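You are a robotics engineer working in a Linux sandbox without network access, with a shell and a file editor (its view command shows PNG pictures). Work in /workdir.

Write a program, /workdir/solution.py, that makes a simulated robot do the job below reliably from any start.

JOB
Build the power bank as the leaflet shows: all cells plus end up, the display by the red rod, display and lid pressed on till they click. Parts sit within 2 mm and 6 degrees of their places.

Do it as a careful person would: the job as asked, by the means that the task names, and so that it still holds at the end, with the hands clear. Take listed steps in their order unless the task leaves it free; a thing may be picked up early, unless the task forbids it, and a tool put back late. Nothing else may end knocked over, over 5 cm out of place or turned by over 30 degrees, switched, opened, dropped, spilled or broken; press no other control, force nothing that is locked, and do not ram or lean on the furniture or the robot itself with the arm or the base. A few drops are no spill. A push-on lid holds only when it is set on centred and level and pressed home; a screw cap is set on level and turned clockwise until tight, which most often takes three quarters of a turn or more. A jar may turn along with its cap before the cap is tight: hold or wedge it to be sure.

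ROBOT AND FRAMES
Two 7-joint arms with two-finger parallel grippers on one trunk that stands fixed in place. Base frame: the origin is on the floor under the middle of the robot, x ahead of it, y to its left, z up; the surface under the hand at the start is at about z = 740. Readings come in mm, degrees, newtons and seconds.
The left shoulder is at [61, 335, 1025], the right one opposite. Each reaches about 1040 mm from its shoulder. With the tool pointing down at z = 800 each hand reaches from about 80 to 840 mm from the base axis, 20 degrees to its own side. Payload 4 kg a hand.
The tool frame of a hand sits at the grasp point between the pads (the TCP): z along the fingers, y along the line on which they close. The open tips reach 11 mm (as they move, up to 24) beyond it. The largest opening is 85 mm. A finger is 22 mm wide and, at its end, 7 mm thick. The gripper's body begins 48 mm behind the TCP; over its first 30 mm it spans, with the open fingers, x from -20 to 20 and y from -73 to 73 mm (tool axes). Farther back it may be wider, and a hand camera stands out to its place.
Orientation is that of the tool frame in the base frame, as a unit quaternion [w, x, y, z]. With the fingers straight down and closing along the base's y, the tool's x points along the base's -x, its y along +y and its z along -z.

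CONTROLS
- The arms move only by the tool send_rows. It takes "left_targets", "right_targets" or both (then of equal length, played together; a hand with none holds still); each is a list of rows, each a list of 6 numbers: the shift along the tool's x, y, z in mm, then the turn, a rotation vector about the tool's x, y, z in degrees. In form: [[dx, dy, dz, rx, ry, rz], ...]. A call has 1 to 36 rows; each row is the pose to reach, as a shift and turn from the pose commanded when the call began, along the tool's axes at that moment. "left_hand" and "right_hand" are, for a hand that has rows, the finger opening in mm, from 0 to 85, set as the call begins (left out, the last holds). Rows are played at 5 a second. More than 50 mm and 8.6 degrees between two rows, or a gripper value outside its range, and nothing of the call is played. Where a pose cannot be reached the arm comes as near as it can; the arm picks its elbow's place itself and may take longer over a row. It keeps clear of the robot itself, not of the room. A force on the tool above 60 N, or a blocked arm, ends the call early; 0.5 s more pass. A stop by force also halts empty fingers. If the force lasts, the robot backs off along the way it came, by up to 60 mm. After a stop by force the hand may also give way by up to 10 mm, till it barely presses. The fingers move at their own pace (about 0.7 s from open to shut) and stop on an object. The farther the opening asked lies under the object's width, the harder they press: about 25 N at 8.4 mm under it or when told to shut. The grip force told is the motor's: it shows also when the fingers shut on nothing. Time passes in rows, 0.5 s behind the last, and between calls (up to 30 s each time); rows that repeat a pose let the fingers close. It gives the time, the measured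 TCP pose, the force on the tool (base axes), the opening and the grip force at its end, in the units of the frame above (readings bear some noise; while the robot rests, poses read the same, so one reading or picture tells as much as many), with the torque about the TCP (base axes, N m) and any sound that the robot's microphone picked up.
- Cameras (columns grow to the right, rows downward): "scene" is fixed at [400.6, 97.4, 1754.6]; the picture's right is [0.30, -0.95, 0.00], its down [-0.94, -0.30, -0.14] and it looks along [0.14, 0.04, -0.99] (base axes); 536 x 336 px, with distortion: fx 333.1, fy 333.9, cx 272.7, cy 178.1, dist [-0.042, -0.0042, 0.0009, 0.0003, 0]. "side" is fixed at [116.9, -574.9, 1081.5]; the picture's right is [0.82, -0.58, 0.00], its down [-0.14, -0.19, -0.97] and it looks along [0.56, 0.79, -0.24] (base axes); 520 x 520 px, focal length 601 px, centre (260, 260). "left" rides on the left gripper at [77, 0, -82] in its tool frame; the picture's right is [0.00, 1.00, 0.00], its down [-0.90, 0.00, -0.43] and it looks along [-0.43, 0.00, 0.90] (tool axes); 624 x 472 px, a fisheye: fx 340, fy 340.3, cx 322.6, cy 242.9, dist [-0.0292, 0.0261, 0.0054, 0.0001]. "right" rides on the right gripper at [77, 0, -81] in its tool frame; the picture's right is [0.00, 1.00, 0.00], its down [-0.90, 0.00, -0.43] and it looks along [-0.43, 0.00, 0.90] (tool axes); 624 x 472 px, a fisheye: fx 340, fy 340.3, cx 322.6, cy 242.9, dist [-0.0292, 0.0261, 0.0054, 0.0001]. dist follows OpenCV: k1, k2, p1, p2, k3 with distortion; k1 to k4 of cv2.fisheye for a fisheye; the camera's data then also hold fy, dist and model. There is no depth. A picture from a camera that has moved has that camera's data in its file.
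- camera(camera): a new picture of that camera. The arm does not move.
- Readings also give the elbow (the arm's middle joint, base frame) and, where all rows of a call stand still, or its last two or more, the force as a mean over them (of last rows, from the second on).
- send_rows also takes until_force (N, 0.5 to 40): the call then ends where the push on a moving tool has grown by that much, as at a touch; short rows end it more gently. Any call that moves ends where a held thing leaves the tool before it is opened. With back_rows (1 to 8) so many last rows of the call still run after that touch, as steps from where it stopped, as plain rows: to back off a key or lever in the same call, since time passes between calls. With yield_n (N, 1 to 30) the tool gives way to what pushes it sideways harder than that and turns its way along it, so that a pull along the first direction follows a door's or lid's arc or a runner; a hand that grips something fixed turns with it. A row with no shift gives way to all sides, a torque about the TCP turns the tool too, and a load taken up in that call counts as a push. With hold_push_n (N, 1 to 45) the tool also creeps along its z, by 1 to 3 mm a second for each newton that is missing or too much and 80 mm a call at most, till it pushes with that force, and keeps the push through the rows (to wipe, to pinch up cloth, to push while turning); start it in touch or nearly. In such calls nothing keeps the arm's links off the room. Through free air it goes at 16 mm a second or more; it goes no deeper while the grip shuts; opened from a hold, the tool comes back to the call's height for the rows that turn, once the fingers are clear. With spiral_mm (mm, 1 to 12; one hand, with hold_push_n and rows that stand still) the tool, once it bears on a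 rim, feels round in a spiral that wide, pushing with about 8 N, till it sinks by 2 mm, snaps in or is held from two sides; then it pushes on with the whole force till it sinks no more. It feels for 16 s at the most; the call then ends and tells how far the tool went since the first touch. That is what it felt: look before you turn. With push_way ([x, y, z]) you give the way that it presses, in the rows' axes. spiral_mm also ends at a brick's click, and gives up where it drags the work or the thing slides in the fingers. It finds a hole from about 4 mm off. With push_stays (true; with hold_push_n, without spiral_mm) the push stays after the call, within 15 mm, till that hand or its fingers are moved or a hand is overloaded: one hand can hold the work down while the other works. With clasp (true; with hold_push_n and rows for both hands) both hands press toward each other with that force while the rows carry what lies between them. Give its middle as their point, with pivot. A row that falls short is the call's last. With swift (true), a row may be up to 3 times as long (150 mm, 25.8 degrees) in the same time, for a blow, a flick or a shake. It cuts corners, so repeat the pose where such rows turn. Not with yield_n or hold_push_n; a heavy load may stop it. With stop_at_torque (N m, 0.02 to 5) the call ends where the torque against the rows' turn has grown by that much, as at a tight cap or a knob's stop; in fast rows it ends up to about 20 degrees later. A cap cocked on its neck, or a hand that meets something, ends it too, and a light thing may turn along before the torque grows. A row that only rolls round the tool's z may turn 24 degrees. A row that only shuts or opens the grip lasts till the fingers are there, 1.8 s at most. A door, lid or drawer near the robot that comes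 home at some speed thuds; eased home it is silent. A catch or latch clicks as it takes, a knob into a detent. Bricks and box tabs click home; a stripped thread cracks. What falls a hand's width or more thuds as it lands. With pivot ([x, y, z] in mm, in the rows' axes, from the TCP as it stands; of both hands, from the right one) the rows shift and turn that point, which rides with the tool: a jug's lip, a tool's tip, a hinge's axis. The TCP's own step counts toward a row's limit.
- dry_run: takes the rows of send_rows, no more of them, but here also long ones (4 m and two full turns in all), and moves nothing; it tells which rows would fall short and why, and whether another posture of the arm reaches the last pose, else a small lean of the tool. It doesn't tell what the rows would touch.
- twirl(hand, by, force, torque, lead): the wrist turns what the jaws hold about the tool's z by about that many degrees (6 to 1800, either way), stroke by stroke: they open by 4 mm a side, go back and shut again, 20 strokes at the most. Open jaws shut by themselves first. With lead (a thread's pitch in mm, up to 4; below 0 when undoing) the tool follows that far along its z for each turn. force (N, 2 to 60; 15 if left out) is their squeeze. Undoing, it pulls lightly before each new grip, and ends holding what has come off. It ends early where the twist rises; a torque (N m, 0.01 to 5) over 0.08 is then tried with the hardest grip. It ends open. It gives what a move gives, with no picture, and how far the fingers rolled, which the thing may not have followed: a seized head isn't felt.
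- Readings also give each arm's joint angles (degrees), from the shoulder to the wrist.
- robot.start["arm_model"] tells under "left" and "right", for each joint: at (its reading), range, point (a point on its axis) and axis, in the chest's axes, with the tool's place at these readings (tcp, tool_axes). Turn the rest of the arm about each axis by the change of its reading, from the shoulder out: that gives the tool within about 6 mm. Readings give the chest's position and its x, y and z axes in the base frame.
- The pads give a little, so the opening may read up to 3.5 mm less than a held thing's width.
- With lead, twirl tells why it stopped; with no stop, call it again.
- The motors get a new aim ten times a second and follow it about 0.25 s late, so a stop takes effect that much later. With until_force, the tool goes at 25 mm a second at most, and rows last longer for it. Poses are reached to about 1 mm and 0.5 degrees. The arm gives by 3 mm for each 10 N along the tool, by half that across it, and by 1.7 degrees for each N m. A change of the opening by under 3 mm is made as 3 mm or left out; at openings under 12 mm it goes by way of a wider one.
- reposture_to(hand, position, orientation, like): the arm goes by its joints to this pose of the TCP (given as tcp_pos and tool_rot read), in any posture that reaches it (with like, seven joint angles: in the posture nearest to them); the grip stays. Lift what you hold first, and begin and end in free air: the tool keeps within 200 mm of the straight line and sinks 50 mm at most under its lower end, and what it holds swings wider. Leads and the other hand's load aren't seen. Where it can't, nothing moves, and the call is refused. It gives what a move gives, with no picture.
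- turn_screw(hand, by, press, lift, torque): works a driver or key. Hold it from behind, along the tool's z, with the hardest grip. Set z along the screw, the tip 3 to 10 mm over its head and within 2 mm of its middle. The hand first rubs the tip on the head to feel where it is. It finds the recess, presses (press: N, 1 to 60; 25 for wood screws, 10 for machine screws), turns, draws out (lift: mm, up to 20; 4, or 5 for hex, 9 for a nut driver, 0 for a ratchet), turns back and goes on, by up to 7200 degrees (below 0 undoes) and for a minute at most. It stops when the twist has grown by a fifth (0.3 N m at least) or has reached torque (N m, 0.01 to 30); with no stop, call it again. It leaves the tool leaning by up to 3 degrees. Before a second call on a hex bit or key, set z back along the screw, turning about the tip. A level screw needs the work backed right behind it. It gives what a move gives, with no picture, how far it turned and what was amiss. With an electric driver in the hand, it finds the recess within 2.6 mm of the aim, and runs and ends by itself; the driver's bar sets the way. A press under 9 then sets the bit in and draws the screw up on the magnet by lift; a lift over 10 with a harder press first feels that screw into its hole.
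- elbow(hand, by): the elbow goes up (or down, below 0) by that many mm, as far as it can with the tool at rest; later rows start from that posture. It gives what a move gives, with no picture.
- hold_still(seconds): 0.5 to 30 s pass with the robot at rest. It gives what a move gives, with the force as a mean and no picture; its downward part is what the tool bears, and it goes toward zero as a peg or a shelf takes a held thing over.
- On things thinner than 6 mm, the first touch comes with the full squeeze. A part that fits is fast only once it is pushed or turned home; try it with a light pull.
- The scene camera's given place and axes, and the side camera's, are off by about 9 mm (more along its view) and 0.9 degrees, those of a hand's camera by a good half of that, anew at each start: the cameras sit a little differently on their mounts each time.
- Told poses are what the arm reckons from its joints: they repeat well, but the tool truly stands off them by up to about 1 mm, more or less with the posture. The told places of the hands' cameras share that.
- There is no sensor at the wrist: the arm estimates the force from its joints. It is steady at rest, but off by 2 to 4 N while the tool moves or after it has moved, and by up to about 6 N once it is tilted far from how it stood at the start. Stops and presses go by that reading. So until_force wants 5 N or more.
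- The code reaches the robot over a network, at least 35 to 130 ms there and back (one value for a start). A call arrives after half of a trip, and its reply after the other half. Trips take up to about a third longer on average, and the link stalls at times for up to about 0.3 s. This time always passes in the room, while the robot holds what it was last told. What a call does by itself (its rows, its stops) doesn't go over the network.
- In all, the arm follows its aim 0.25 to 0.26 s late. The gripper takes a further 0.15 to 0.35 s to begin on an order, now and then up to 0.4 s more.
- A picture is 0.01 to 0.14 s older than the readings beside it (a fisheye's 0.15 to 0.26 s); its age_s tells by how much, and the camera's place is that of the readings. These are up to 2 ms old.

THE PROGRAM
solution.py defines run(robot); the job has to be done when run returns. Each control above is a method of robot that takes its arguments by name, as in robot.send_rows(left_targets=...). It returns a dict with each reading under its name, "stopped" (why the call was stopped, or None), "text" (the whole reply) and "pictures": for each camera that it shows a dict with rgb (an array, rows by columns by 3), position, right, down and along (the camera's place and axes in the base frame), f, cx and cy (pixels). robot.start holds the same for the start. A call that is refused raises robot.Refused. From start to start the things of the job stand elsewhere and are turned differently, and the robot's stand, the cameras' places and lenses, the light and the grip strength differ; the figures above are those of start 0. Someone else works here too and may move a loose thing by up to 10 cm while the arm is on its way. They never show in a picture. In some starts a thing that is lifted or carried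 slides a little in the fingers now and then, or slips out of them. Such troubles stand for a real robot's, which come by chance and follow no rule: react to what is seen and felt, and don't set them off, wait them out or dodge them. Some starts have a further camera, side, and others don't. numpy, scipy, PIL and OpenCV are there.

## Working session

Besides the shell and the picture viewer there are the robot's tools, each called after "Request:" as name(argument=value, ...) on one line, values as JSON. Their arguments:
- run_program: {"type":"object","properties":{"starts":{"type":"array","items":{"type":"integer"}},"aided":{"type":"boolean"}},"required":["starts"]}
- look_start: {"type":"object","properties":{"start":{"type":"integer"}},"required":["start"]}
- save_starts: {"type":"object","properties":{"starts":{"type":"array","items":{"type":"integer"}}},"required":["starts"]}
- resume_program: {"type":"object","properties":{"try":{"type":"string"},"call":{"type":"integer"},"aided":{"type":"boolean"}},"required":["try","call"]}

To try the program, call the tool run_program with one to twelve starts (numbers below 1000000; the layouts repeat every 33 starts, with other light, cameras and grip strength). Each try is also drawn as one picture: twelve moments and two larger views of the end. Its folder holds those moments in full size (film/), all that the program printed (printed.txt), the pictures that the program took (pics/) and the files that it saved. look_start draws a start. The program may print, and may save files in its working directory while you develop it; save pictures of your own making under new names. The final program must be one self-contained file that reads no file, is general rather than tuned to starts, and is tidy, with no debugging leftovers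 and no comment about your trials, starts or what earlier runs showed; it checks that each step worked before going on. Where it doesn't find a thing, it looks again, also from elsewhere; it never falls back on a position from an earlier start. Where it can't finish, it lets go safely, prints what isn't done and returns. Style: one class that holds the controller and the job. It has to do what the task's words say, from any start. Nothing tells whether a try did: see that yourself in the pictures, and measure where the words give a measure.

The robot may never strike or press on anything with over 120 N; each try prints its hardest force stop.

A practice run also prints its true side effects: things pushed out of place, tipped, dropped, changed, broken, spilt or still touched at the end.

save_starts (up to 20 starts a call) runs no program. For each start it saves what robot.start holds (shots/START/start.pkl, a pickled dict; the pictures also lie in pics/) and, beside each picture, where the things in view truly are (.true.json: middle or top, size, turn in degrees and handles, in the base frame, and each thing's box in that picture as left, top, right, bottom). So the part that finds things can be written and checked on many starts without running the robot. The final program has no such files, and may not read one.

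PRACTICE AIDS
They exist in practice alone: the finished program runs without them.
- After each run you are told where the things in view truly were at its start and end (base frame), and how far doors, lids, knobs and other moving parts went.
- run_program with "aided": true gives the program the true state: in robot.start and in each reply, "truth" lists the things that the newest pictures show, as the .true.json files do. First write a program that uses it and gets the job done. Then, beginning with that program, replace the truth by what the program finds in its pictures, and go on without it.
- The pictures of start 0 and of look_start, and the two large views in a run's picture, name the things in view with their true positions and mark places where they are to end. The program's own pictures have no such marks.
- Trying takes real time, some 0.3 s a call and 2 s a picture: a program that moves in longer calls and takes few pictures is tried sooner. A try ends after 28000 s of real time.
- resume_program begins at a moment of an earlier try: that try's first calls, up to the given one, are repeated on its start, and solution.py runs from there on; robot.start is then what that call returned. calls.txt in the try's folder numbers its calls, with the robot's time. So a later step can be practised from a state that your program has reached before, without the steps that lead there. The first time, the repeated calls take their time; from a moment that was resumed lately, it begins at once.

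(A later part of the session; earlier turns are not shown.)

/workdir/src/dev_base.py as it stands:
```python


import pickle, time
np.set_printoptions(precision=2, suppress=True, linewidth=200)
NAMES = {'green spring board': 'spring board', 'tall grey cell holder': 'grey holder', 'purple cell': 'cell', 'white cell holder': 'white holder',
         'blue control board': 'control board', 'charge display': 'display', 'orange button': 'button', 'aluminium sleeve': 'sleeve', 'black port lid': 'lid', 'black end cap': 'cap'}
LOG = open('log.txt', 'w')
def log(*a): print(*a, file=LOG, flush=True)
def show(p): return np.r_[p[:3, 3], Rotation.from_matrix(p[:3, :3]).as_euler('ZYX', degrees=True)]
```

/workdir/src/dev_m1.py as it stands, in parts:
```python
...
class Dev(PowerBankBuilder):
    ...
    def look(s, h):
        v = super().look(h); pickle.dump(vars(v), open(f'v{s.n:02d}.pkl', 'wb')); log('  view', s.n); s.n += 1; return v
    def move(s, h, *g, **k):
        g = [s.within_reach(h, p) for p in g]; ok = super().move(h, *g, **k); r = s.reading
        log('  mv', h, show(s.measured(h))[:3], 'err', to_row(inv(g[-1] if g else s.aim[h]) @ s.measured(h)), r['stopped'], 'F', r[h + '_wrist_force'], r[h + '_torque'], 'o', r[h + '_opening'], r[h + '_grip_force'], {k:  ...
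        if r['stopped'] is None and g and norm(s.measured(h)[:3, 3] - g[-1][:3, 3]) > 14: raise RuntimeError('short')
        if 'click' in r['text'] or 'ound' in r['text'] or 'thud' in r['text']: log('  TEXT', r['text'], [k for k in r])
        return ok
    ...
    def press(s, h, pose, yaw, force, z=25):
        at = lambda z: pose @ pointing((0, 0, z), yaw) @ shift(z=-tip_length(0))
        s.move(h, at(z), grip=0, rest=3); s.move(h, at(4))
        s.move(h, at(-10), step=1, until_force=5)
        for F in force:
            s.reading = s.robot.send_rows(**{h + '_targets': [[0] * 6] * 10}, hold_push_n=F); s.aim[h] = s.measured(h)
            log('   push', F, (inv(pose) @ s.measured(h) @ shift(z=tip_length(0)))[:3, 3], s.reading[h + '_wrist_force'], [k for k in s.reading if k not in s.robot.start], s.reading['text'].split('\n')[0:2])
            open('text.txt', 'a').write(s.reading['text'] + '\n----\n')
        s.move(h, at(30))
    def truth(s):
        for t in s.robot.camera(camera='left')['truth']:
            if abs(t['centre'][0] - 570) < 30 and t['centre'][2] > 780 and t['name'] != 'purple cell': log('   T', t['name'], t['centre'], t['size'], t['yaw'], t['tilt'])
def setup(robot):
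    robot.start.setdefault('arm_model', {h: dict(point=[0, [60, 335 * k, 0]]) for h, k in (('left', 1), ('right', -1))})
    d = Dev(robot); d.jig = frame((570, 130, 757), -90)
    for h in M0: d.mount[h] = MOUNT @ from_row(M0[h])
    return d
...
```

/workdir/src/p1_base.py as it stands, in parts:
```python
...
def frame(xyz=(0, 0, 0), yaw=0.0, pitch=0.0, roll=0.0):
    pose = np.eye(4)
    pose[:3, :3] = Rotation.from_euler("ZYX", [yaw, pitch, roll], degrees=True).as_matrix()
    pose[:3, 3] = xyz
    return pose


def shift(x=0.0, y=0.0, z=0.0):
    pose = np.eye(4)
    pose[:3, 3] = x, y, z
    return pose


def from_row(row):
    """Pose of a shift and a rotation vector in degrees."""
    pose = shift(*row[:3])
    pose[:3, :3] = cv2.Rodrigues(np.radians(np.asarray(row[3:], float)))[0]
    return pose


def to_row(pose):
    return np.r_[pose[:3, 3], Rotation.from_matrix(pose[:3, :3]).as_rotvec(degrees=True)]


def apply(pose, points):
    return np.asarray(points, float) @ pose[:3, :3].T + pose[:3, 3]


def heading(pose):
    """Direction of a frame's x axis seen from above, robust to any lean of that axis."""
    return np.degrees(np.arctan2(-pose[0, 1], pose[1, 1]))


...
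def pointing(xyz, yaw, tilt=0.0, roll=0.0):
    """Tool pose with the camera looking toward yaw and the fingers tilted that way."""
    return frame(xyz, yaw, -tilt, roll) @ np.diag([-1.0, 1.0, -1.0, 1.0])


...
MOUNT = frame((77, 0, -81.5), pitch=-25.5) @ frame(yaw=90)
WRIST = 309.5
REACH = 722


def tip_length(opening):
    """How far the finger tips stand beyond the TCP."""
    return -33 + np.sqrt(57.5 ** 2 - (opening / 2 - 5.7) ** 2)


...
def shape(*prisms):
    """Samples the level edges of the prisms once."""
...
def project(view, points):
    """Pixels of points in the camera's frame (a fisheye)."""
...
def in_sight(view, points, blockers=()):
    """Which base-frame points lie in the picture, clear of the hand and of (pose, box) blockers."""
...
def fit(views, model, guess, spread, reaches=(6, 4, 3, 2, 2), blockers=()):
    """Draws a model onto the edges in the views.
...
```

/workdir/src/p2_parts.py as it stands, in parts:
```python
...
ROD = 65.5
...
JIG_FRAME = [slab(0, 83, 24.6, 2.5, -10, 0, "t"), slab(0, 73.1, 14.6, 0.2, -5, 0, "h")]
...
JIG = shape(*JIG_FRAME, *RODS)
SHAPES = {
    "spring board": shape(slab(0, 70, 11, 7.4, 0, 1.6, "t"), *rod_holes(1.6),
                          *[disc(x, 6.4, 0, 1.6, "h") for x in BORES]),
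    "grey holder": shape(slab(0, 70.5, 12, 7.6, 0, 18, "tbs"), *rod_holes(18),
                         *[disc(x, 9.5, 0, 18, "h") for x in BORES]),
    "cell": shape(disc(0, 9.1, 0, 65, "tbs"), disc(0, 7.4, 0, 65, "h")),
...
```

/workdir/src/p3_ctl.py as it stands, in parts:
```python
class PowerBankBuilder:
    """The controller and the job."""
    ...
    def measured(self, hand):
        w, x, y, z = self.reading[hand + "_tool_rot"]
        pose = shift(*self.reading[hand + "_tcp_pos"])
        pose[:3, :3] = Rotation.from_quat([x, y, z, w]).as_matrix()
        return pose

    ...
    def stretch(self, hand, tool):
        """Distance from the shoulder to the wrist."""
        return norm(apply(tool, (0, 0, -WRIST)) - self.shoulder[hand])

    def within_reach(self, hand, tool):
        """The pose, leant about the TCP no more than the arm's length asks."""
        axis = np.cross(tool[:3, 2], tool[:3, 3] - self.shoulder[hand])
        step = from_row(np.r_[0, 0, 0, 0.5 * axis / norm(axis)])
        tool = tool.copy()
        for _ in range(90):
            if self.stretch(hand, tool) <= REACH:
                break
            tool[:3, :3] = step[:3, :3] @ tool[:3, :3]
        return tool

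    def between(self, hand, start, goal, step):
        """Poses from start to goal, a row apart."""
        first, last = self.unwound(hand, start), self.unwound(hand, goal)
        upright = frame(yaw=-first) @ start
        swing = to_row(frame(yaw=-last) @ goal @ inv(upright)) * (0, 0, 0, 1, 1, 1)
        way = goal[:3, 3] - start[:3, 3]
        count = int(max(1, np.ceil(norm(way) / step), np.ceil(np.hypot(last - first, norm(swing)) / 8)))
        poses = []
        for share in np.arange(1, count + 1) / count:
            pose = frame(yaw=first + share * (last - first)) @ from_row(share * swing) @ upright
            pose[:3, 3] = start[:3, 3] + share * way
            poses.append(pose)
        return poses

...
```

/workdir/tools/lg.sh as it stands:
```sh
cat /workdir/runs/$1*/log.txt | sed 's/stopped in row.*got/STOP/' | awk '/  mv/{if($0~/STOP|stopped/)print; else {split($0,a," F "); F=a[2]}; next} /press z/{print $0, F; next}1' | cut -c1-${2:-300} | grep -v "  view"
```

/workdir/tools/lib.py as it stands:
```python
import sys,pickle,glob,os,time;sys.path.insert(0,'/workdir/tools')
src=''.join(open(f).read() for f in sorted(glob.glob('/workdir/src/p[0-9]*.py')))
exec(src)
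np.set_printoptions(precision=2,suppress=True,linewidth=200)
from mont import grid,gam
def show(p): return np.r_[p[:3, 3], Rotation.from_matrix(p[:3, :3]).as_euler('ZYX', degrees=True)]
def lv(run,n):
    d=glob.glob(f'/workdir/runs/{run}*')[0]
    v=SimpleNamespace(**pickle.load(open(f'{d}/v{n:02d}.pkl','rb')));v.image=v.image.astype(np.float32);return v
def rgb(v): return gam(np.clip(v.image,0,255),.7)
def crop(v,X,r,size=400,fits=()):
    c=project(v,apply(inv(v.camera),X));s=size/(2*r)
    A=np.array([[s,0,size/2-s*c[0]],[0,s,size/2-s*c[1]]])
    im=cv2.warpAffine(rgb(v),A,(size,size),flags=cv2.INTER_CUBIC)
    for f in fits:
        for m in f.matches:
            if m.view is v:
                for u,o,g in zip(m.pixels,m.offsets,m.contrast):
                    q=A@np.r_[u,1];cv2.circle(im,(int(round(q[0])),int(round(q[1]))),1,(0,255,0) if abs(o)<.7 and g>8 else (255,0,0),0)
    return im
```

```bash
sh /workdir/tools/lg.sh 014 260 | grep -v "T white\|T black end\|T blue"; head -40 /workdir/runs/014*/text.txt | cut -c1-400
```

```text
  mv right [571.8  87.7 871.2] err [  0.48   0.64 -11.31   0.08  -0.24  -0.02] STOP F [-2.1, -0.2, 0.8] [-0.07, -0.44, -0.1] o 0.0 15.2 
   push 10 [-0.78  0.81  0.41] [-2.0, -0.7, 9.7] ['left_mean force', 'right_mean force'] ['clock: 354.1', 'left_tcp_pos: [351.0, 420.6, 999.1]']
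   push 16 [-1.05  1.48 -0.78] [-3.1, -2.1, 14.9] ['left_mean force', 'right_mean force', 'heard'] ['clock: 356.7', 'left_tcp_pos: [350.9, 420.6, 999.2]']
   push 22 [-1.41  2.35 -0.98] [-5.3, -2.9, 21.3] ['left_mean force', 'right_mean force'] ['clock: 359.3', 'left_tcp_pos: [350.7, 420.5, 999.3]']
   push 28 [-1.41  2.52 -1.18] [-5.6, -4.8, 27.1] ['left_mean force', 'right_mean force'] ['clock: 361.9', 'left_tcp_pos: [350.6, 420.7, 999.4]']
   push 34 [-1.68  2.99 -1.28] [-6.9, -6.2, 34.1] ['left_mean force', 'right_mean force'] ['clock: 364.4', 'left_tcp_pos: [350.5, 420.6, 999.5]']
   push 40 [-3.25  4.36 -1.48] [-7.7, -6.2, 39.7] ['left_mean force', 'right_mean force'] ['clock: 367.0', 'left_tcp_pos: [350.4, 420.6, 999.6]']
clock: 354.1
left_tcp_pos: [351.0, 420.6, 999.1]
left_tool_rot: [0.0, 1.0, -0.003, 0.001]
left_wrist_force: [0.6, -0.4, -1.2]
left_mean force: [0.61, -0.38, -1.16]
left_torque: [0.14, 0.11, 0.08]
left_opening: 85.3
left_grip_force: 0.0
left_joint angles: [-5.7, 2.6, 12.5, 113.2, -0.7, 64.2, 18.9]
left_elbow: [79.9, 337.9, 1444.9]
right_tcp_pos: [571.8, 87.9, 870.3]
right_tool_rot: [0.001, 0.706, 0.708, 0.004]
right_wrist_force: [-2.0, -0.7, 9.7]
right_mean force: [-2.01, -0.71, 8.54]
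right_torque: [-0.02, -0.4, 0.01]
right_opening: 0.0
right_grip_force: 15.6
right_joint angles: [37.4, 57.3, -5.1, 46.4, 4.6, 76.1, 48.9]
right_elbow: [343.9, -118.9, 1253.2]
right joints allow a turn about the tool's z of: [240.0, -140.0]
chest position: [-0.2, 0.3, 1024.8]
chest axes: [[1.0, 0.0, 0.0002], [0.0, 1.0, 0.0], [-0.0002, 0.0, 1.0]]
----
clock: 356.7
left_tcp_pos: [350.9, 420.6, 999.2]
left_tool_rot: [0.0, 1.0, -0.003, 0.001]
left_wrist_force: [0.6, -0.4, -1.1]
left_mean force: [0.59, -0.39, -1.14]
left_torque: [0.14, 0.11, 0.08]
left_opening: 85.3
left_grip_force: 0.0
left_joint angles: [-5.7, 2.6, 12.5, 113.2, -0.7, 64.2, 18.9]
left_elbow: [79.9, 337.9, 1444.9]
right_tcp_pos: [572.4, 88.1, 869.1]
right_tool_rot: [0.001, 0.707, 0.708, 0.006]
right_wrist_force: [-3.1, -2.1, 14.9]
right_mean force: [-3.37, -2.33, 14.79]
right_torque: [0.04, -0.41, -0.01]
right_opening: 0.0
right_grip_force: 15.4
```

```bash
cd /workdir/runs/014*; grep -i "heard" text.txt; tail -2 log.txt | cut -c1-250; tail -12 calls.txt | tr '\n' ';'
```

```text
heard: snap
   push 40 [-3.25  4.36 -1.48] [-7.7, -6.2, 39.7] ['left_mean force', 'right_mean force'] ['clock: 367.0', 'left_tcp_pos: [350.4, 420.6, 999.6]']
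  mv right [568.4  86.3 870.3] err [-0.91 -2.76 29.59  0.65 -0.16  0.14] None F [-0.2, 2.4, 2.8] [-0.07, -0.17, -0.04] o 0.0 19.6 
219 346.0 s send_rows;220 347.0 s send_rows;221 348.4 s send_rows;222 349.4 s send_rows;223 351.6 s send_rows;224 354.1 s send_rows;225 356.7 s send_rows;226 359.3 s send_rows;227 361.9 s send_rows;228 364.4 s send_rows;229 367.0 s send_rows;230 368.0 s send_rows;
```

```bash
cd /workdir/src && python3 - <<'E'
s=open('dev_m1.py').read()
a=s.index("        s.move(h, at(-10), step=1, until_force=5)");b=s.index("        s.move(h, at(30))")
s=s[:a]+"""        for F in force:
            s.move(h, shift(z=-34) @ s.aim[h], step=1, rest=0, until_force=F)
            log('   push', F, (inv(pose) @ s.measured(h) @ shift(z=tip_length(0)))[:3, 3], s.reading[h + '_wrist_force'], s.reading.get('heard'))
"""+s[b:]
s=s.replace("if 'click' in r['text'] or 'ound' in r['text'] or 'thud' in r['text']: log('  TEXT', r['text'], [k for k in r])","if r.get('heard'): log('  HEARD', r['heard'])")
s=s.replace("> 14: raise","> 14 and 'until_force' not in k: raise")
open('dev_m1.py','w').write(s)
E
cat > dev_r.py <<'E'
def run(robot):
    d = setup(robot); h = 'left'
    sl = d.jig @ from_row([1.02, 0, -1.58, 0, 0, 0.1])
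    def lid():
        d.move(h, sl @ pointing((0, 0, 170), 180), grip=85)
        f = fit([d.look(h)], SHAPES['lid'], sl @ shift(z=83), (1, 1, 4, 1, 2, .5), reaches=(8, 6, 4, 3, 2, 2)); log('lid', to_row(inv(sl) @ f.pose), f.score)
        d.truth()
    lid()
    d.press(h, sl @ shift(-5, 0, 95), 180, (6, 20, 26, 32)); lid()
    d.press(h, sl @ shift(-62, 0, 95), 180, (6, 14, 20, 26, 32)); lid()
    d.press(h, sl @ shift(66, 0, 95), 180, (6, 14, 20, 26, 32)); lid()
E
cat p1_base.py p2_parts.py p3_ctl.py dev_base.py dev_m1.py dev_r.py > ../solution.py
```

```text
(no output)
```

Request:
resume_program(try="013_start0", call=306, aided=true)

```text
start 0: the program ran to its end; ended at 536 s after 39 calls; force stops 0; side effects: none; picture: runs/015_start0/film.png
truly, at the start (base frame, mm): green spring board middle [680.0, -85.0, 755.0], turned -90.0 degrees; tall grey cell holder middle [742.0, 414.0, 755.0], turned 160.0 degrees; purple cell middle [468.0, -30.0, 778.0], turned 18.0 degrees; purple cell middle [510.0, -85.0, 778.0], turned -90.0 degrees; purple cell middle [508.0, -174.0, 778.0], turned -111.0 degrees; purple cell middle [565.0, -30.0, 778.0], turned -90.0 degrees; purple cell middle [565.0, -85.0, 778.0], turned -90.0 degrees; purple cell middle [565.0, -140.0, 778.0], turned -90.0 degrees; white cell holder middle [580.0, 345.0, 752.0], turned -90.0 degrees; blue control board middle [673.0, 40.0, 753.0], turned 159.0 degrees; orange button middle [645.0, 91.0, 751.0], turned 166.0 degrees; aluminium sleeve middle [730.0, 292.0, 790.0], turned -133.0 degrees; charge display middle [760.0, -113.0, 750.0], turned 109.0 degrees; black port lid middle [482.0, 420.0, 750.0], turned -23.0 degrees; black end cap middle [570.0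, 130.0, 795.0], turned -90.0 degrees; green job board middle [625.0, 130.0, 759.0], turned -90.0 degrees
truly, at the end (base frame, mm): green spring board middle [570.0, 129.0, 763.0], turned -90.0 degrees; tall grey cell holder middle [571.0, 129.0, 771.0], turned -90.0 degrees; purple cell middle [571.0, 160.0, 798.0], turned -72.0 degrees; purple cell middle [571.0, 119.0, 798.0], turned 180.0 degrees; purple cell middle [571.0, 78.0, 798.0], turned 159.0 degrees; purple cell middle [571.0, 181.0, 798.0], turned -180.0 degrees; purple cell middle [571.0, 139.0, 798.0], turned 180.0 degrees; purple cell middle [571.0, 98.0, 798.0], turned 171.0 degrees; white cell holder middle [571.0, 129.0, 827.0], turned -90.0 degrees; blue control board middle [571.0, 129.0, 839.0], turned -90.0 degrees; orange button middle [571.0, 117.0, 844.0], turned 78.0 degrees; aluminium sleeve middle [570.0, 130.0, 801.0], turned -90.0 degrees; charge display middle [570.0, 87.0, 842.0], turned -90.0 degrees; black port lid middle [570.0, 129.0, 845.0], turned -90.0 degrees; black end cap middle [570.0, 130.0, 795.0], turned -90.0 degrees; green job board middle [625.0, 130.0, 759.0], turned -90.0 degrees
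```

```bash
sh /workdir/tools/lg.sh 015 260 | grep -v "T white\|T black end\|T blue\|STOP"
```

```text
lid [-1.05  0.76 84.28 -0.06  0.21 -0.03] 0.7605967579006845
   T orange button [571.0, 118.0, 844.0] [15.0, 15.0, 11.0] 78.0 0
   T aluminium sleeve [571.0, 130.0, 801.0] [146.0, 29.0, 88.0] -90.0 0
   T charge display [571.0, 87.0, 842.0] [30.0, 16.0, 8.0] -90.0 0
   T black port lid [570.0, 129.0, 845.0] [146.0, 29.0, 9.0] -90.0 0
   push 6 [ 0.21  0.31 -1.64] [-1.3, -0.2, 0.5] None
  HEARD snap
   push 20 [ 0.21  0.71 -1.64] [-0.4, 1.2, 1.4] snap
   push 26 [ 0.85  1.38 -1.54] [0.6, 0.6, 1.3] None
   push 32 [ 0.55  4.85 -1.63] [-0.6, 1.0, 1.4] None
lid [-1.19  1.21 84.25 -0.21  0.24 -0.02] 0.711501630456867
   T orange button [571.0, 117.0, 844.0] [15.0, 15.0, 11.0] 78.0 0
   T aluminium sleeve [570.0, 130.0, 801.0] [146.0, 29.0, 88.0] -90.0 0
   T charge display [571.0, 87.0, 842.0] [30.0, 16.0, 8.0] -90.0 0
   T black port lid [571.0, 129.0, 845.0] [146.0, 29.0, 9.0] -90.0 0
   push 6 [ 0.48  0.1  -1.44] [-0.3, -0.1, 0.0] None
   push 14 [ 0.41  0.78 -1.44] [-0.4, -0.3, 1.5] None
   push 20 [ 0.22  1.18 -1.74] [-0.2, 0.9, 1.4] None
   push 26 [ 0.05  1.65 -1.84] [1.0, 0.1, 2.0] None
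   push 32 [-0.28  4.05 -1.63] [-0.1, 0.3, 3.6] None
lid [-1.08  0.94 84.49 -0.11 -0.02 -0.14] 0.7396599409424829
   T orange button [571.0, 117.0, 844.0] [15.0, 15.0, 11.0] 78.0 0
   T aluminium sleeve [570.0, 130.0, 801.0] [146.0, 29.0, 88.0] -90.0 0
   T charge display [571.0, 87.0, 842.0] [30.0, 16.0, 8.0] -90.0 0
   T black port lid [571.0, 129.0, 845.0] [146.0, 29.0, 9.0] -90.0 0
   push 6 [-0.05  0.78 -1.44] [0.4, 0.6, 1.0] None
   push 14 [ 0.05  1.02 -1.54] [-0.7, 0.7, 2.8] None
   push 20 [ 0.12  1.46 -1.54] [-0.7, 0.3, 3.5] None
   push 26 [ 0.39  3.19 -1.63] [-1.4, 1.3, 2.8] None
   push 32 [ 1.06  9.67 -1.42] [0.9, 1.1, 1.9] None
lid [-1.35  0.86 83.73 -0.1   0.63 -0.12] 0.6987713989816792
   T orange button [571.0, 117.0, 844.0] [15.0, 15.0, 11.0] 78.0 0
   T aluminium sleeve [570.0, 130.0, 801.0] [146.0, 29.0, 88.0] -90.0 0
   T charge display [570.0, 87.0, 842.0] [30.0, 16.0, 8.0] -90.0 0
   T black port lid [570.0, 129.0, 845.0] [146.0, 29.0, 9.0] -90.0 0
```

```bash
cd /workdir/src && cat > p1b_search.py <<'E'
# ---------------------------------------------------------------- searching from above

def tint(colours):
    """Red and blue against green, as shares of the brightness."""
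    return (colours[..., ::2] - colours[..., 1:2]) / (colours.sum(-1, keepdims=True) + 30)


def overhead(views, centre, half, step):
    """The views laid onto the level of centre and blended: edge directions and tint for each cell."""
    xs, ys = (centre[k] + step * np.arange(-int(half[k] / step), int(half[k] / step) + 1) for k in (0, 1))
    grid = np.stack(np.broadcast_arrays(xs[None], ys[:, None], centre[2]), -1)
    total, weights = 0, 0
    for view in views:
        coarse = grid[::4, ::4]
        rays = view.camera[:3, 3] - coarse
        weight = np.clip(rays[..., 2] / norm(rays, axis=-1) - 0.55, 0, 1) ** 2
        weight *= in_sight(view, coarse.reshape(-1, 3), view.blockers).reshape(weight.shape)
        if not weight.any():
            continue
        weight = cv2.resize(cv2.erode(weight, np.ones((3, 3))), grid.shape[1::-1])[..., None]
        pixels = project(view, apply(inv(view.camera), grid).astype(np.float32))
        colours = cv2.remap(cv2.GaussianBlur(view.image, (0, 0), 0.45 * step), pixels, None, cv2.INTER_LINEAR)
        dx, dy = (cv2.Sobel(np.log(colours + 25), cv2.CV_32F, k, 1 - k) / 8 for k in (1, 0))
        direction = np.stack([dx * dx - dy * dy, 2 * dx * dy], -1).sum(2)
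        direction /= (dx * dx + dy * dy).sum(2, keepdims=True) + 0.06 ** 2
        total, weights = total + weight * np.dstack([direction, tint(colours)]), weights + weight
    blend = np.zeros((len(ys), len(xs), 4)) + total / (weights + 1e-3)
    return SimpleNamespace(grid=grid, step=step, maps=cv2.GaussianBlur(blend.astype(np.float32), (0, 0), 0.7))


def scan(plan, points, normals, yaws):
    """How well an outline fits the plan's edges at each cell, at its best yaw, and that yaw."""
    size = int(norm(points, axis=1).max() / plan.step) + 2
    padded = np.pad(plan.maps[..., :2], ((size, size), (size, size), (0, 0)))
    best, best_yaw = np.full(plan.grid.shape[:2], -1.0), np.zeros(plan.grid.shape[:2])
    for yaw in yaws:
        turn = frame(yaw=yaw)[:2, :2]
        cells = np.rint(points @ turn.T / plan.step).astype(int) + size
        angles = 2 * (np.arctan2(normals[:, 1], normals[:, 0]) + np.radians(yaw))
        kernel = np.zeros((2 * size + 1, 2 * size + 1, 2), np.float32)
        np.add.at(kernel, (cells[:, 1], cells[:, 0]), np.c_[np.cos(angles), np.sin(angles)] / len(points))
        score = cv2.matchTemplate(padded, kernel, cv2.TM_CCORR)
        best_yaw[score > best] = yaw
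        best = np.maximum(best, score)
    return best, best_yaw


def peaks(plan, score, yaws, count, apart):
    """The best places of a scan that lie apart, as (score, pose)."""
    score, found = score.copy(), []
    for _ in range(count):
        cell = np.unravel_index(score.argmax(), score.shape)
        found.append((score[cell], frame(plan.grid[cell], yaws[cell])))
        cv2.circle(score, (int(cell[1]), int(cell[0])), int(apart / plan.step), -1, -1)
    return found


def colour_at(views, points):
    """Median colour of base-frame points in the views that show them."""
    samples = [np.empty((0, 3))]
    for view in views:
        shown = points[in_sight(view, points, view.blockers)]
        columns, rows = np.rint(project(view, apply(inv(view.camera), shown))).astype(int).T
        samples.append(view.image[rows, columns])
    samples = np.vstack(samples)
    return np.median(samples, 0) if len(samples) else np.zeros(3)


E
cat >> p3_ctl.py <<'E'

    def view_from(self, hand, spot, yaw, tilt=0.0, distance=150):
        """Takes a picture of a spot from above it."""
        tool = pointing(spot, yaw, tilt) @ shift(-35, 0, -distance)
        self.move(hand, self.within_reach(hand, tool, spot), grip=85)
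        return self.look(hand)

    def jig_in(self, view, near, half):
        """The jig as one view shows it, or None."""
        plan = overhead([view], near, half, 2)
        top = shape(*JIG_FRAME)
        for _, pose in peaks(plan, *scan(plan, top.points[:, :2], top.normals, range(0, 180, 3)), 3, 30):
            found = fit([view], top, pose, (8, 8, 15, 1.5, 1.5, 3), (6, 4, 3, 2, 2))
            found = fit([view], JIG, found.pose, (3, 3, 5, 1.5, 1.5, 1), (4, 3, 2, 2))
            reds = [tint(colour_at([view], apply(found.pose, [(x, 0, z) for z in range(10, 70, 3)])))[0]
                    for x in (ROD, -ROD)]
            if found.score > 0.5 and abs(reds[0] - reds[1]) > 0.06:
                found.site = found.pose @ frame(yaw=0 if reds[0] > reds[1] else 180)
                return found
        return None

    def find_jig(self):
        """Looks over the bench until the jig shows."""
        for hand, x, y in (("left", 600, 150), ("left", 600, 330), ("right", 600, -100), ("right", 600, -300),
                           ("left", 450, 200), ("right", 450, -200)):
            self.use(hand)
            spot = np.array([x, y, BENCH + 17.0])
            found = self.jig_in(self.view_from(hand, spot, 180, distance=220), spot, (200, 280))
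            if found:
                return frame(found.site[:3, 3], heading(found.site))
        raise RuntimeError("the jig was not found")

    def calibrate(self, hand, jig):
        """Finds how the hand's camera sits on its mount, from views of the jig; gives the jig's pose."""
        self.use(hand)
        stations = [(180, -15), (120, -15), (90, 15), (180, 15), (250, 15), (270, -15)]
        views = [self.view_from(hand, jig[:3, 3], yaw, tilt) for yaw, tilt in stations]
        sightings = [found for found in (self.jig_in(view, jig[:3, 3], (130, 130)) for view in views) if found]
        if len(sightings) < 4:
            raise RuntimeError(f"the {hand} camera could not be calibrated")
        for found in sightings:
            found.flip = frame(yaw=180 * (found.pose[:3, 0] @ jig[:3, 0] < 0))

        def misfit(unknown):
            errors = [unknown * np.r_[[0.1] * 3, [1] * 3, [0.01] * 3, 20, 20, 0.1]]
            for found in sightings:
                pairs = found.matches[0]
                camera = pairs.view.tool @ MOUNT @ from_row(unknown[:6])
                points = apply(inv(camera) @ jig @ from_row(unknown[6:]) @ found.flip, pairs.points)
                error = np.sum((project(pairs.view, points) - pairs.pixels) * pairs.normals, 1) - pairs.offsets
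                errors.append(error * np.sqrt(pairs.weights))
            return np.concatenate(errors)

        unknown = least_squares(misfit, np.zeros(12), loss="soft_l1").x
        unknown = least_squares(misfit, unknown, loss="cauchy", f_scale=0.5).x
        self.mount[hand] = MOUNT @ from_row(unknown[:6])
        return jig @ from_row(unknown[6:])

    def use(self, hand):
        """Gets the other hand out of the way."""
        other = "right" if hand == "left" else "left"
        parked = pointing((330, 1.25 * self.shoulder[other][1], BENCH + 260), 180)
        if norm(self.aim[other][:3, 3] - parked[:3, 3]) > 10:
            self.move(other, parked, rest=0)

    def survey(self, hand):
        """Pictures of the hand's half of the mat."""
        self.use(hand)
        side = np.sign(self.shoulder[hand][1])
        views = []
        for dx, dy in ((115, 100), (115, 300), (-95, 300), (-95, 100)):
            views.append(self.view_from(hand, self.jig[:3, 3] + (dx, side * dy, 0), 180, distance=205))
        return views
E
python3 - <<'E'
s=open('p3_ctl.py').read()
a=s.index("    def within_reach");b=s.index("    def between")
s=s[:a]+'''    def within_reach(self, hand, tool, pivot=None):
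        """The pose, leant about the pivot (else the TCP) no more than the arm's length asks."""
        pivot = tool[:3, 3] if pivot is None else pivot
        axis = np.cross(tool[:3, 2], pivot - self.shoulder[hand])
        nudge = shift(*pivot) @ from_row(np.r_[0, 0, 0, 0.5 * axis / norm(axis)]) @ shift(*-pivot)
        for _ in range(90):
            if self.stretch(hand, tool) > REACH:
                tool = nudge @ tool
        return tool

'''+s[b:]
open('p3_ctl.py','w').write(s)
s=open('p1_base.py').read()
s=s.replace("REACH = 722","REACH = 722\nBENCH = 740")
open('p1_base.py','w').write(s)
E
cat > dev_s.py <<'E'
class Dev(PowerBankBuilder):
    n = 0
    def look(s, h):
        v = super().look(h); d = dict(vars(v)); d['image'] = v.image.astype(np.float16); pickle.dump(d, open(f'v{s.n:02d}.pkl', 'wb')); s.n += 1; return v
    def move(s, h, *g, **k):
        ok = super().move(h, *g, **k); r = s.reading
        log('  mv', h, show(s.measured(h))[:3], 'err', to_row(inv(g[-1] if g else s.aim[h]) @ s.measured(h)), r['stopped'], r[h + '_joint angles'], ok)
        return ok
    def jig_in(s, *a):
        t = time.process_time(); f = super().jig_in(*a); log('jig_in', f and (show(f.site), round(f.score, 2)), round(time.process_time() - t, 1)); return f
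def run(robot):
    d = Dev(robot)
    j = d.find_jig(); log('first', d.n)
    d.jig = jl = d.calibrate('left', j); log('JL', show(jl), to_row(inv(MOUNT) @ d.mount['left']))
    n0 = d.n; d.survey('left')
    jr = d.calibrate('right', jl); log('JR', show(jr), to_row(inv(MOUNT) @ d.mount['right']))
    n1 = d.n; d.survey('right')
    pickle.dump(dict(jl=jl, jr=jr, mount=d.mount, survey=list(range(n0, n0 + 4)) + list(range(n1, n1 + 4))), open('meta.pkl', 'wb'))
E
cat > ../tools/mk.sh <<'E'
cd /workdir/src; cat p1_base.py p1b_search.py p2_parts.py p3_ctl.py dev_base.py "$@" > ../solution.py; python3 -c "import ast;ast.parse(open('/workdir/solution.py').read())"; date
E
sh ../tools/mk.sh dev_s.py; sed -i "s#sorted(glob.glob('/workdir/src/p\[0-9\]\*.py'))#sorted(glob.glob('/workdir/src/p[0-9]*.py'),key=lambda f:f.replace('_',' '))#" ../tools/lib.py
```

```text
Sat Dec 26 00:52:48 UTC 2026
```

Request:
run_program(starts=[1,8], aided=true)

```text
start 1: the program crashed; ended at 13 s after 6 calls; force stops 0; side effects: none; picture: runs/016_start1/film.png
truly, at the start (base frame, mm): green spring board middle [680.0, -85.0, 755.0], turned -90.0 degrees; tall grey cell holder middle [654.0, 309.0, 755.0], turned -79.0 degrees; purple cell middle [478.0, -34.0, 778.0], turned 93.0 degrees; purple cell middle [485.0, -79.0, 778.0], turned 47.0 degrees; purple cell middle [532.0, -243.0, 749.0], turned 1.0 degrees; purple cell middle [565.0, -30.0, 778.0], turned -90.0 degrees; purple cell middle [565.0, -85.0, 778.0], turned -90.0 degrees; purple cell middle [565.0, -140.0, 778.0], turned -90.0 degrees; white cell holder middle [580.0, 345.0, 752.0], turned -90.0 degrees; blue control board middle [671.0, 162.0, 753.0], turned 5.0 degrees; orange button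 middle [703.0, 90.0, 751.0], turned 136.0 degrees; aluminium sleeve middle [710.0, 345.0, 790.0], turned -90.0 degrees; charge display middle [770.0, -139.0, 750.0], turned 42.0 degrees; black port lid middle [476.0, 350.0, 750.0], turned 140.0 degrees; black end cap middle [570.0, 130.0, 795.0], turned -90.0 degrees; green job board middle [625.0, 130.0, 759.0], turned -90.0 degrees
truly, at the end (base frame, mm): green spring board middle [680.0, -85.0, 755.0], turned -90.0 degrees; tall grey cell holder middle [654.0, 309.0, 755.0], turned -79.0 degrees; purple cell middle [478.0, -34.0, 778.0], turned 93.0 degrees; purple cell middle [485.0, -79.0, 778.0], turned 47.0 degrees; purple cell middle [532.0, -243.0, 749.0], turned 1.0 degrees; purple cell middle [565.0, -30.0, 778.0], turned -90.0 degrees; purple cell middle [565.0, -85.0, 778.0], turned -90.0 degrees; purple cell middle [565.0, -140.0, 778.0], turned -90.0 degrees; white cell holder middle [580.0, 345.0, 752.0], turned -90.0 degrees; blue control board middle [671.0, 162.0, 753.0], turned 5.0 degrees; orange button middle [703.0, 90.0, 751.0], turned 136.0 degrees; aluminium sleeve middle [710.0, 345.0, 790.0], turned -90.0 degrees; charge display middle [770.0, -139.0, 750.0], turned 42.0 degrees; black port lid middle [476.0, 350.0, 750.0], turned 140.0 degrees; black end cap middle [570.0, 130.0, 795.0], turned -90.0 degrees; green job board middle [625.0, 130.0, 759.0], turned -90.0 degrees
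Traceback (most recent call last):
  File "solution.py", line 559, in run
    j = d.find_jig(); log('first', d.n)
  File "solution.py", line 492, in find_jig
    found = self.jig_in(self.view_from(hand, spot, 180, distance=220), spot, (200, 280))
  File "solution.py", line 556, in jig_in
    t = time.process_time(); f = super().jig_in(*a); log('jig_in', f and (show(f.site), round(f.score, 2)), round(time.process_time() - t, 1)); return f
                                 ~~~~~~~~~~~~~~^^^^
  File "solution.py", line 474, in jig_in
    plan = overhead([view], near, half, 2)
  File "solution.py", line 283, in overhead
    colours = cv2.remap(cv2.GaussianBlur(view.image, (0, 0), 0.45 * step), pixels, None, cv2.INTER_LINEAR)
cv2.error: OpenCV(4.12.0) /io/opencv/modules/imgproc/src/imgwarp.cpp:1821: error: (-215:Assertion failed) ((map1.type() == CV_32FC2 || map1.type() == CV_16SC2) && map2.empty()) || (map1.type() == CV_32FC1 && map2.type() == CV_32FC1) in function 'remap'

start 8: the program crashed; ended at 13 s after 6 calls; force stops 0; side effects: none; picture: runs/016_start8/film.png
truly, at the start (base frame, mm): green spring board middle [680.0, -85.0, 755.0], turned -90.0 degrees; tall grey cell holder middle [600.0, 421.0, 755.0], turned 118.0 degrees; purple cell middle [527.0, 15.0, 778.0], turned 160.0 degrees; purple cell middle [510.0, -85.0, 778.0], turned -90.0 degrees; purple cell middle [546.0, -208.0, 778.0], turned -8.0 degrees; purple cell middle [565.0, -30.0, 778.0], turned -90.0 degrees; purple cell middle [565.0, -85.0, 778.0], turned -90.0 degrees; purple cell middle [565.0, -140.0, 778.0], turned -90.0 degrees; white cell holder middle [729.0, 411.0, 752.0], turned -52.0 degrees; blue control board middle [789.0, -191.0, 752.0], turned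 156.0 degrees; orange button middle [630.0, 82.0, 751.0], turned -175.0 degrees; aluminium sleeve middle [408.0, 410.0, 754.0], turned 92.0 degrees; charge display middle [733.0, -115.0, 750.0], turned -90.0 degrees; black port lid middle [517.0, 345.0, 750.0], turned -90.0 degrees; black end cap middle [570.0, 130.0, 795.0], turned -90.0 degrees; green job board middle [625.0, 130.0, 759.0], turned -90.0 degrees
truly, at the end (base frame, mm): green spring board middle [680.0, -85.0, 755.0], turned -90.0 degrees; tall grey cell holder middle [600.0, 421.0, 755.0], turned 118.0 degrees; purple cell middle [527.0, 15.0, 778.0], turned 160.0 degrees; purple cell middle [510.0, -85.0, 778.0], turned -90.0 degrees; purple cell middle [546.0, -208.0, 778.0], turned -8.0 degrees; purple cell middle [565.0, -30.0, 778.0], turned -90.0 degrees; purple cell middle [565.0, -85.0, 778.0], turned -90.0 degrees; purple cell middle [565.0, -140.0, 778.0], turned -90.0 degrees; white cell holder middle [729.0, 411.0, 752.0], turned -52.0 degrees; blue control board middle [789.0, -191.0, 752.0], turned 156.0 degrees; orange button middle [630.0, 82.0, 751.0], turned -175.0 degrees; aluminium sleeve middle [408.0, 410.0, 754.0], turned 92.0 degrees; charge display middle [733.0, -115.0, 750.0], turned -90.0 degrees; black port lid middle [517.0, 345.0, 750.0], turned -90.0 degrees; black end cap middle [570.0, 130.0, 795.0], turned -90.0 degrees; green job board middle [625.0, 130.0, 759.0], turned -90.0 degrees
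Traceback (most recent call last):
  File "solution.py", line 559, in run
    j = d.find_jig(); log('first', d.n)
  File "solution.py", line 492, in find_jig
    found = self.jig_in(self.view_from(hand, spot, 180, distance=220), spot, (200, 280))
  File "solution.py", line 556, in jig_in
    t = time.process_time(); f = super().jig_in(*a); log('jig_in', f and (show(f.site), round(f.score, 2)), round(time.process_time() - t, 1)); return f
                                 ~~~~~~~~~~~~~~^^^^
  File "solution.py", line 474, in jig_in
    plan = overhead([view], near, half, 2)
  File "solution.py", line 283, in overhead
    colours = cv2.remap(cv2.GaussianBlur(view.image, (0, 0), 0.45 * step), pixels, None, cv2.INTER_LINEAR)
cv2.error: OpenCV(4.12.0) /io/opencv/modules/imgproc/src/imgwarp.cpp:1821: error: (-215:Assertion failed) ((map1.type() == CV_32FC2 || map1.type() == CV_16SC2) && map2.empty()) || (map1.type() == CV_32FC1 && map2.type() == CV_32FC1) in function 'remap'
```

```bash
cd /workdir/runs; cut -c1-170 016_start1/log.txt; grep -v "  mv" 016_start8/log.txt
```

```text
  mv right [ 330.  -418.9 1000.1] err [ 0.    0.03 -0.1   0.11 -0.23  0.23] None [-31.4, 0.7, -13.0, 115.0, 0.2, 64.6, 18.1] True
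  mv left [564.6 150.1 977. ] err [-0.4  -0.1   0.    0.    0.11 -0.  ] None [20.1, 33.7, 1.2, 72.6, -0.7, 73.6, -18.9] True
```

```bash
cd /workdir/src && sed -i 's/pixels = project(view, apply(inv(view.camera), grid).astype(np.float32))/pixels = project(view, apply(inv(view.camera), grid)).astype(np.float32)/' p1b_search.py; cd ../tools; cat > t.py <<'E'
from lib import *
import efit
B=PowerBankBuilder.__new__(PowerBankBuilder)
for r in ('016_start1','016_start8'):
    t=time.time();f=B.jig_in(lv(r,0),np.array([600,150,757.]),(200,280));print(f and (show(f.site),f.score),time.time()-t)
def old(f):
    v=efit.view(f);return SimpleNamespace(hand=v['h'],tool=v['tool'],camera=v['tool']@MOUNT,opening=v['open'],blockers=[],lens=list(v['K']),image=v['img'])
for r,c in (('007_start0',570),('007_start1',570),('007_start7',620)):
    out=[]
    for f in sorted(glob.glob(f'/workdir/runs/{r}/[LR]*.pkl')):
        g=B.jig_in(old(f),np.array([c,130,757.]),(130,130));out.append((round(g.score,2),round(heading(g.site))) if g else None)
    print(r,' '.join(f'{o[0]}/{o[1]}' if o else '-' for o in out))
E
python3 t.py
```

```text
(array([565.09, 132.83, 755.75, -89.72,   0.38,  -0.15]), np.float64(0.8055529722801927)) 0.4477541446685791
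(array([570.3 , 134.87, 765.61, -90.04,  -0.01,   0.02]), np.float64(0.6931267637438591)) 0.43427324295043945
007_start0 0.86/-90 0.86/-90 0.81/-90 0.83/-90 0.87/-90 0.81/-90 0.91/-90 0.8/-90 0.86/-90 0.85/-90 0.89/-90 0.85/-90 0.88/-90 0.87/-90 0.83/-90 0.86/-90 0.87/-90 0.82/-90 0.91/-90 0.84/-90 0.84/-90 0.87/-90 0.81/-90 0.87/-90
007_start1 0.81/-90 0.83/-90 0.81/-90 0.8/-90 0.86/-90 0.77/-90 0.83/-90 0.84/-90 0.85/-89 0.89/-90 0.82/-90 0.85/-90 0.84/-90 0.84/-90 0.83/-90 0.9/-90 0.87/-90 0.92/-90 0.9/-90 0.84/-90 0.84/-90 0.82/-90 0.85/-90 0.87/-90
007_start7 0.82/-90 0.81/-90 0.8/-90 0.82/-90 0.81/-90 0.81/-90 0.75/-90 0.81/-90 0.84/-90 0.87/-89 0.84/-90 0.86/-90 0.86/-90 0.86/-90 0.76/-90 0.87/-89 0.76/-89 0.92/-89 0.89/-89 0.79/-89 0.82/-90 0.84/-90 0.8/-90 0.81/-90
```

```bash
sh /workdir/tools/mk.sh dev_s.py
```

```text
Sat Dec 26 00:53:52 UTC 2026
```

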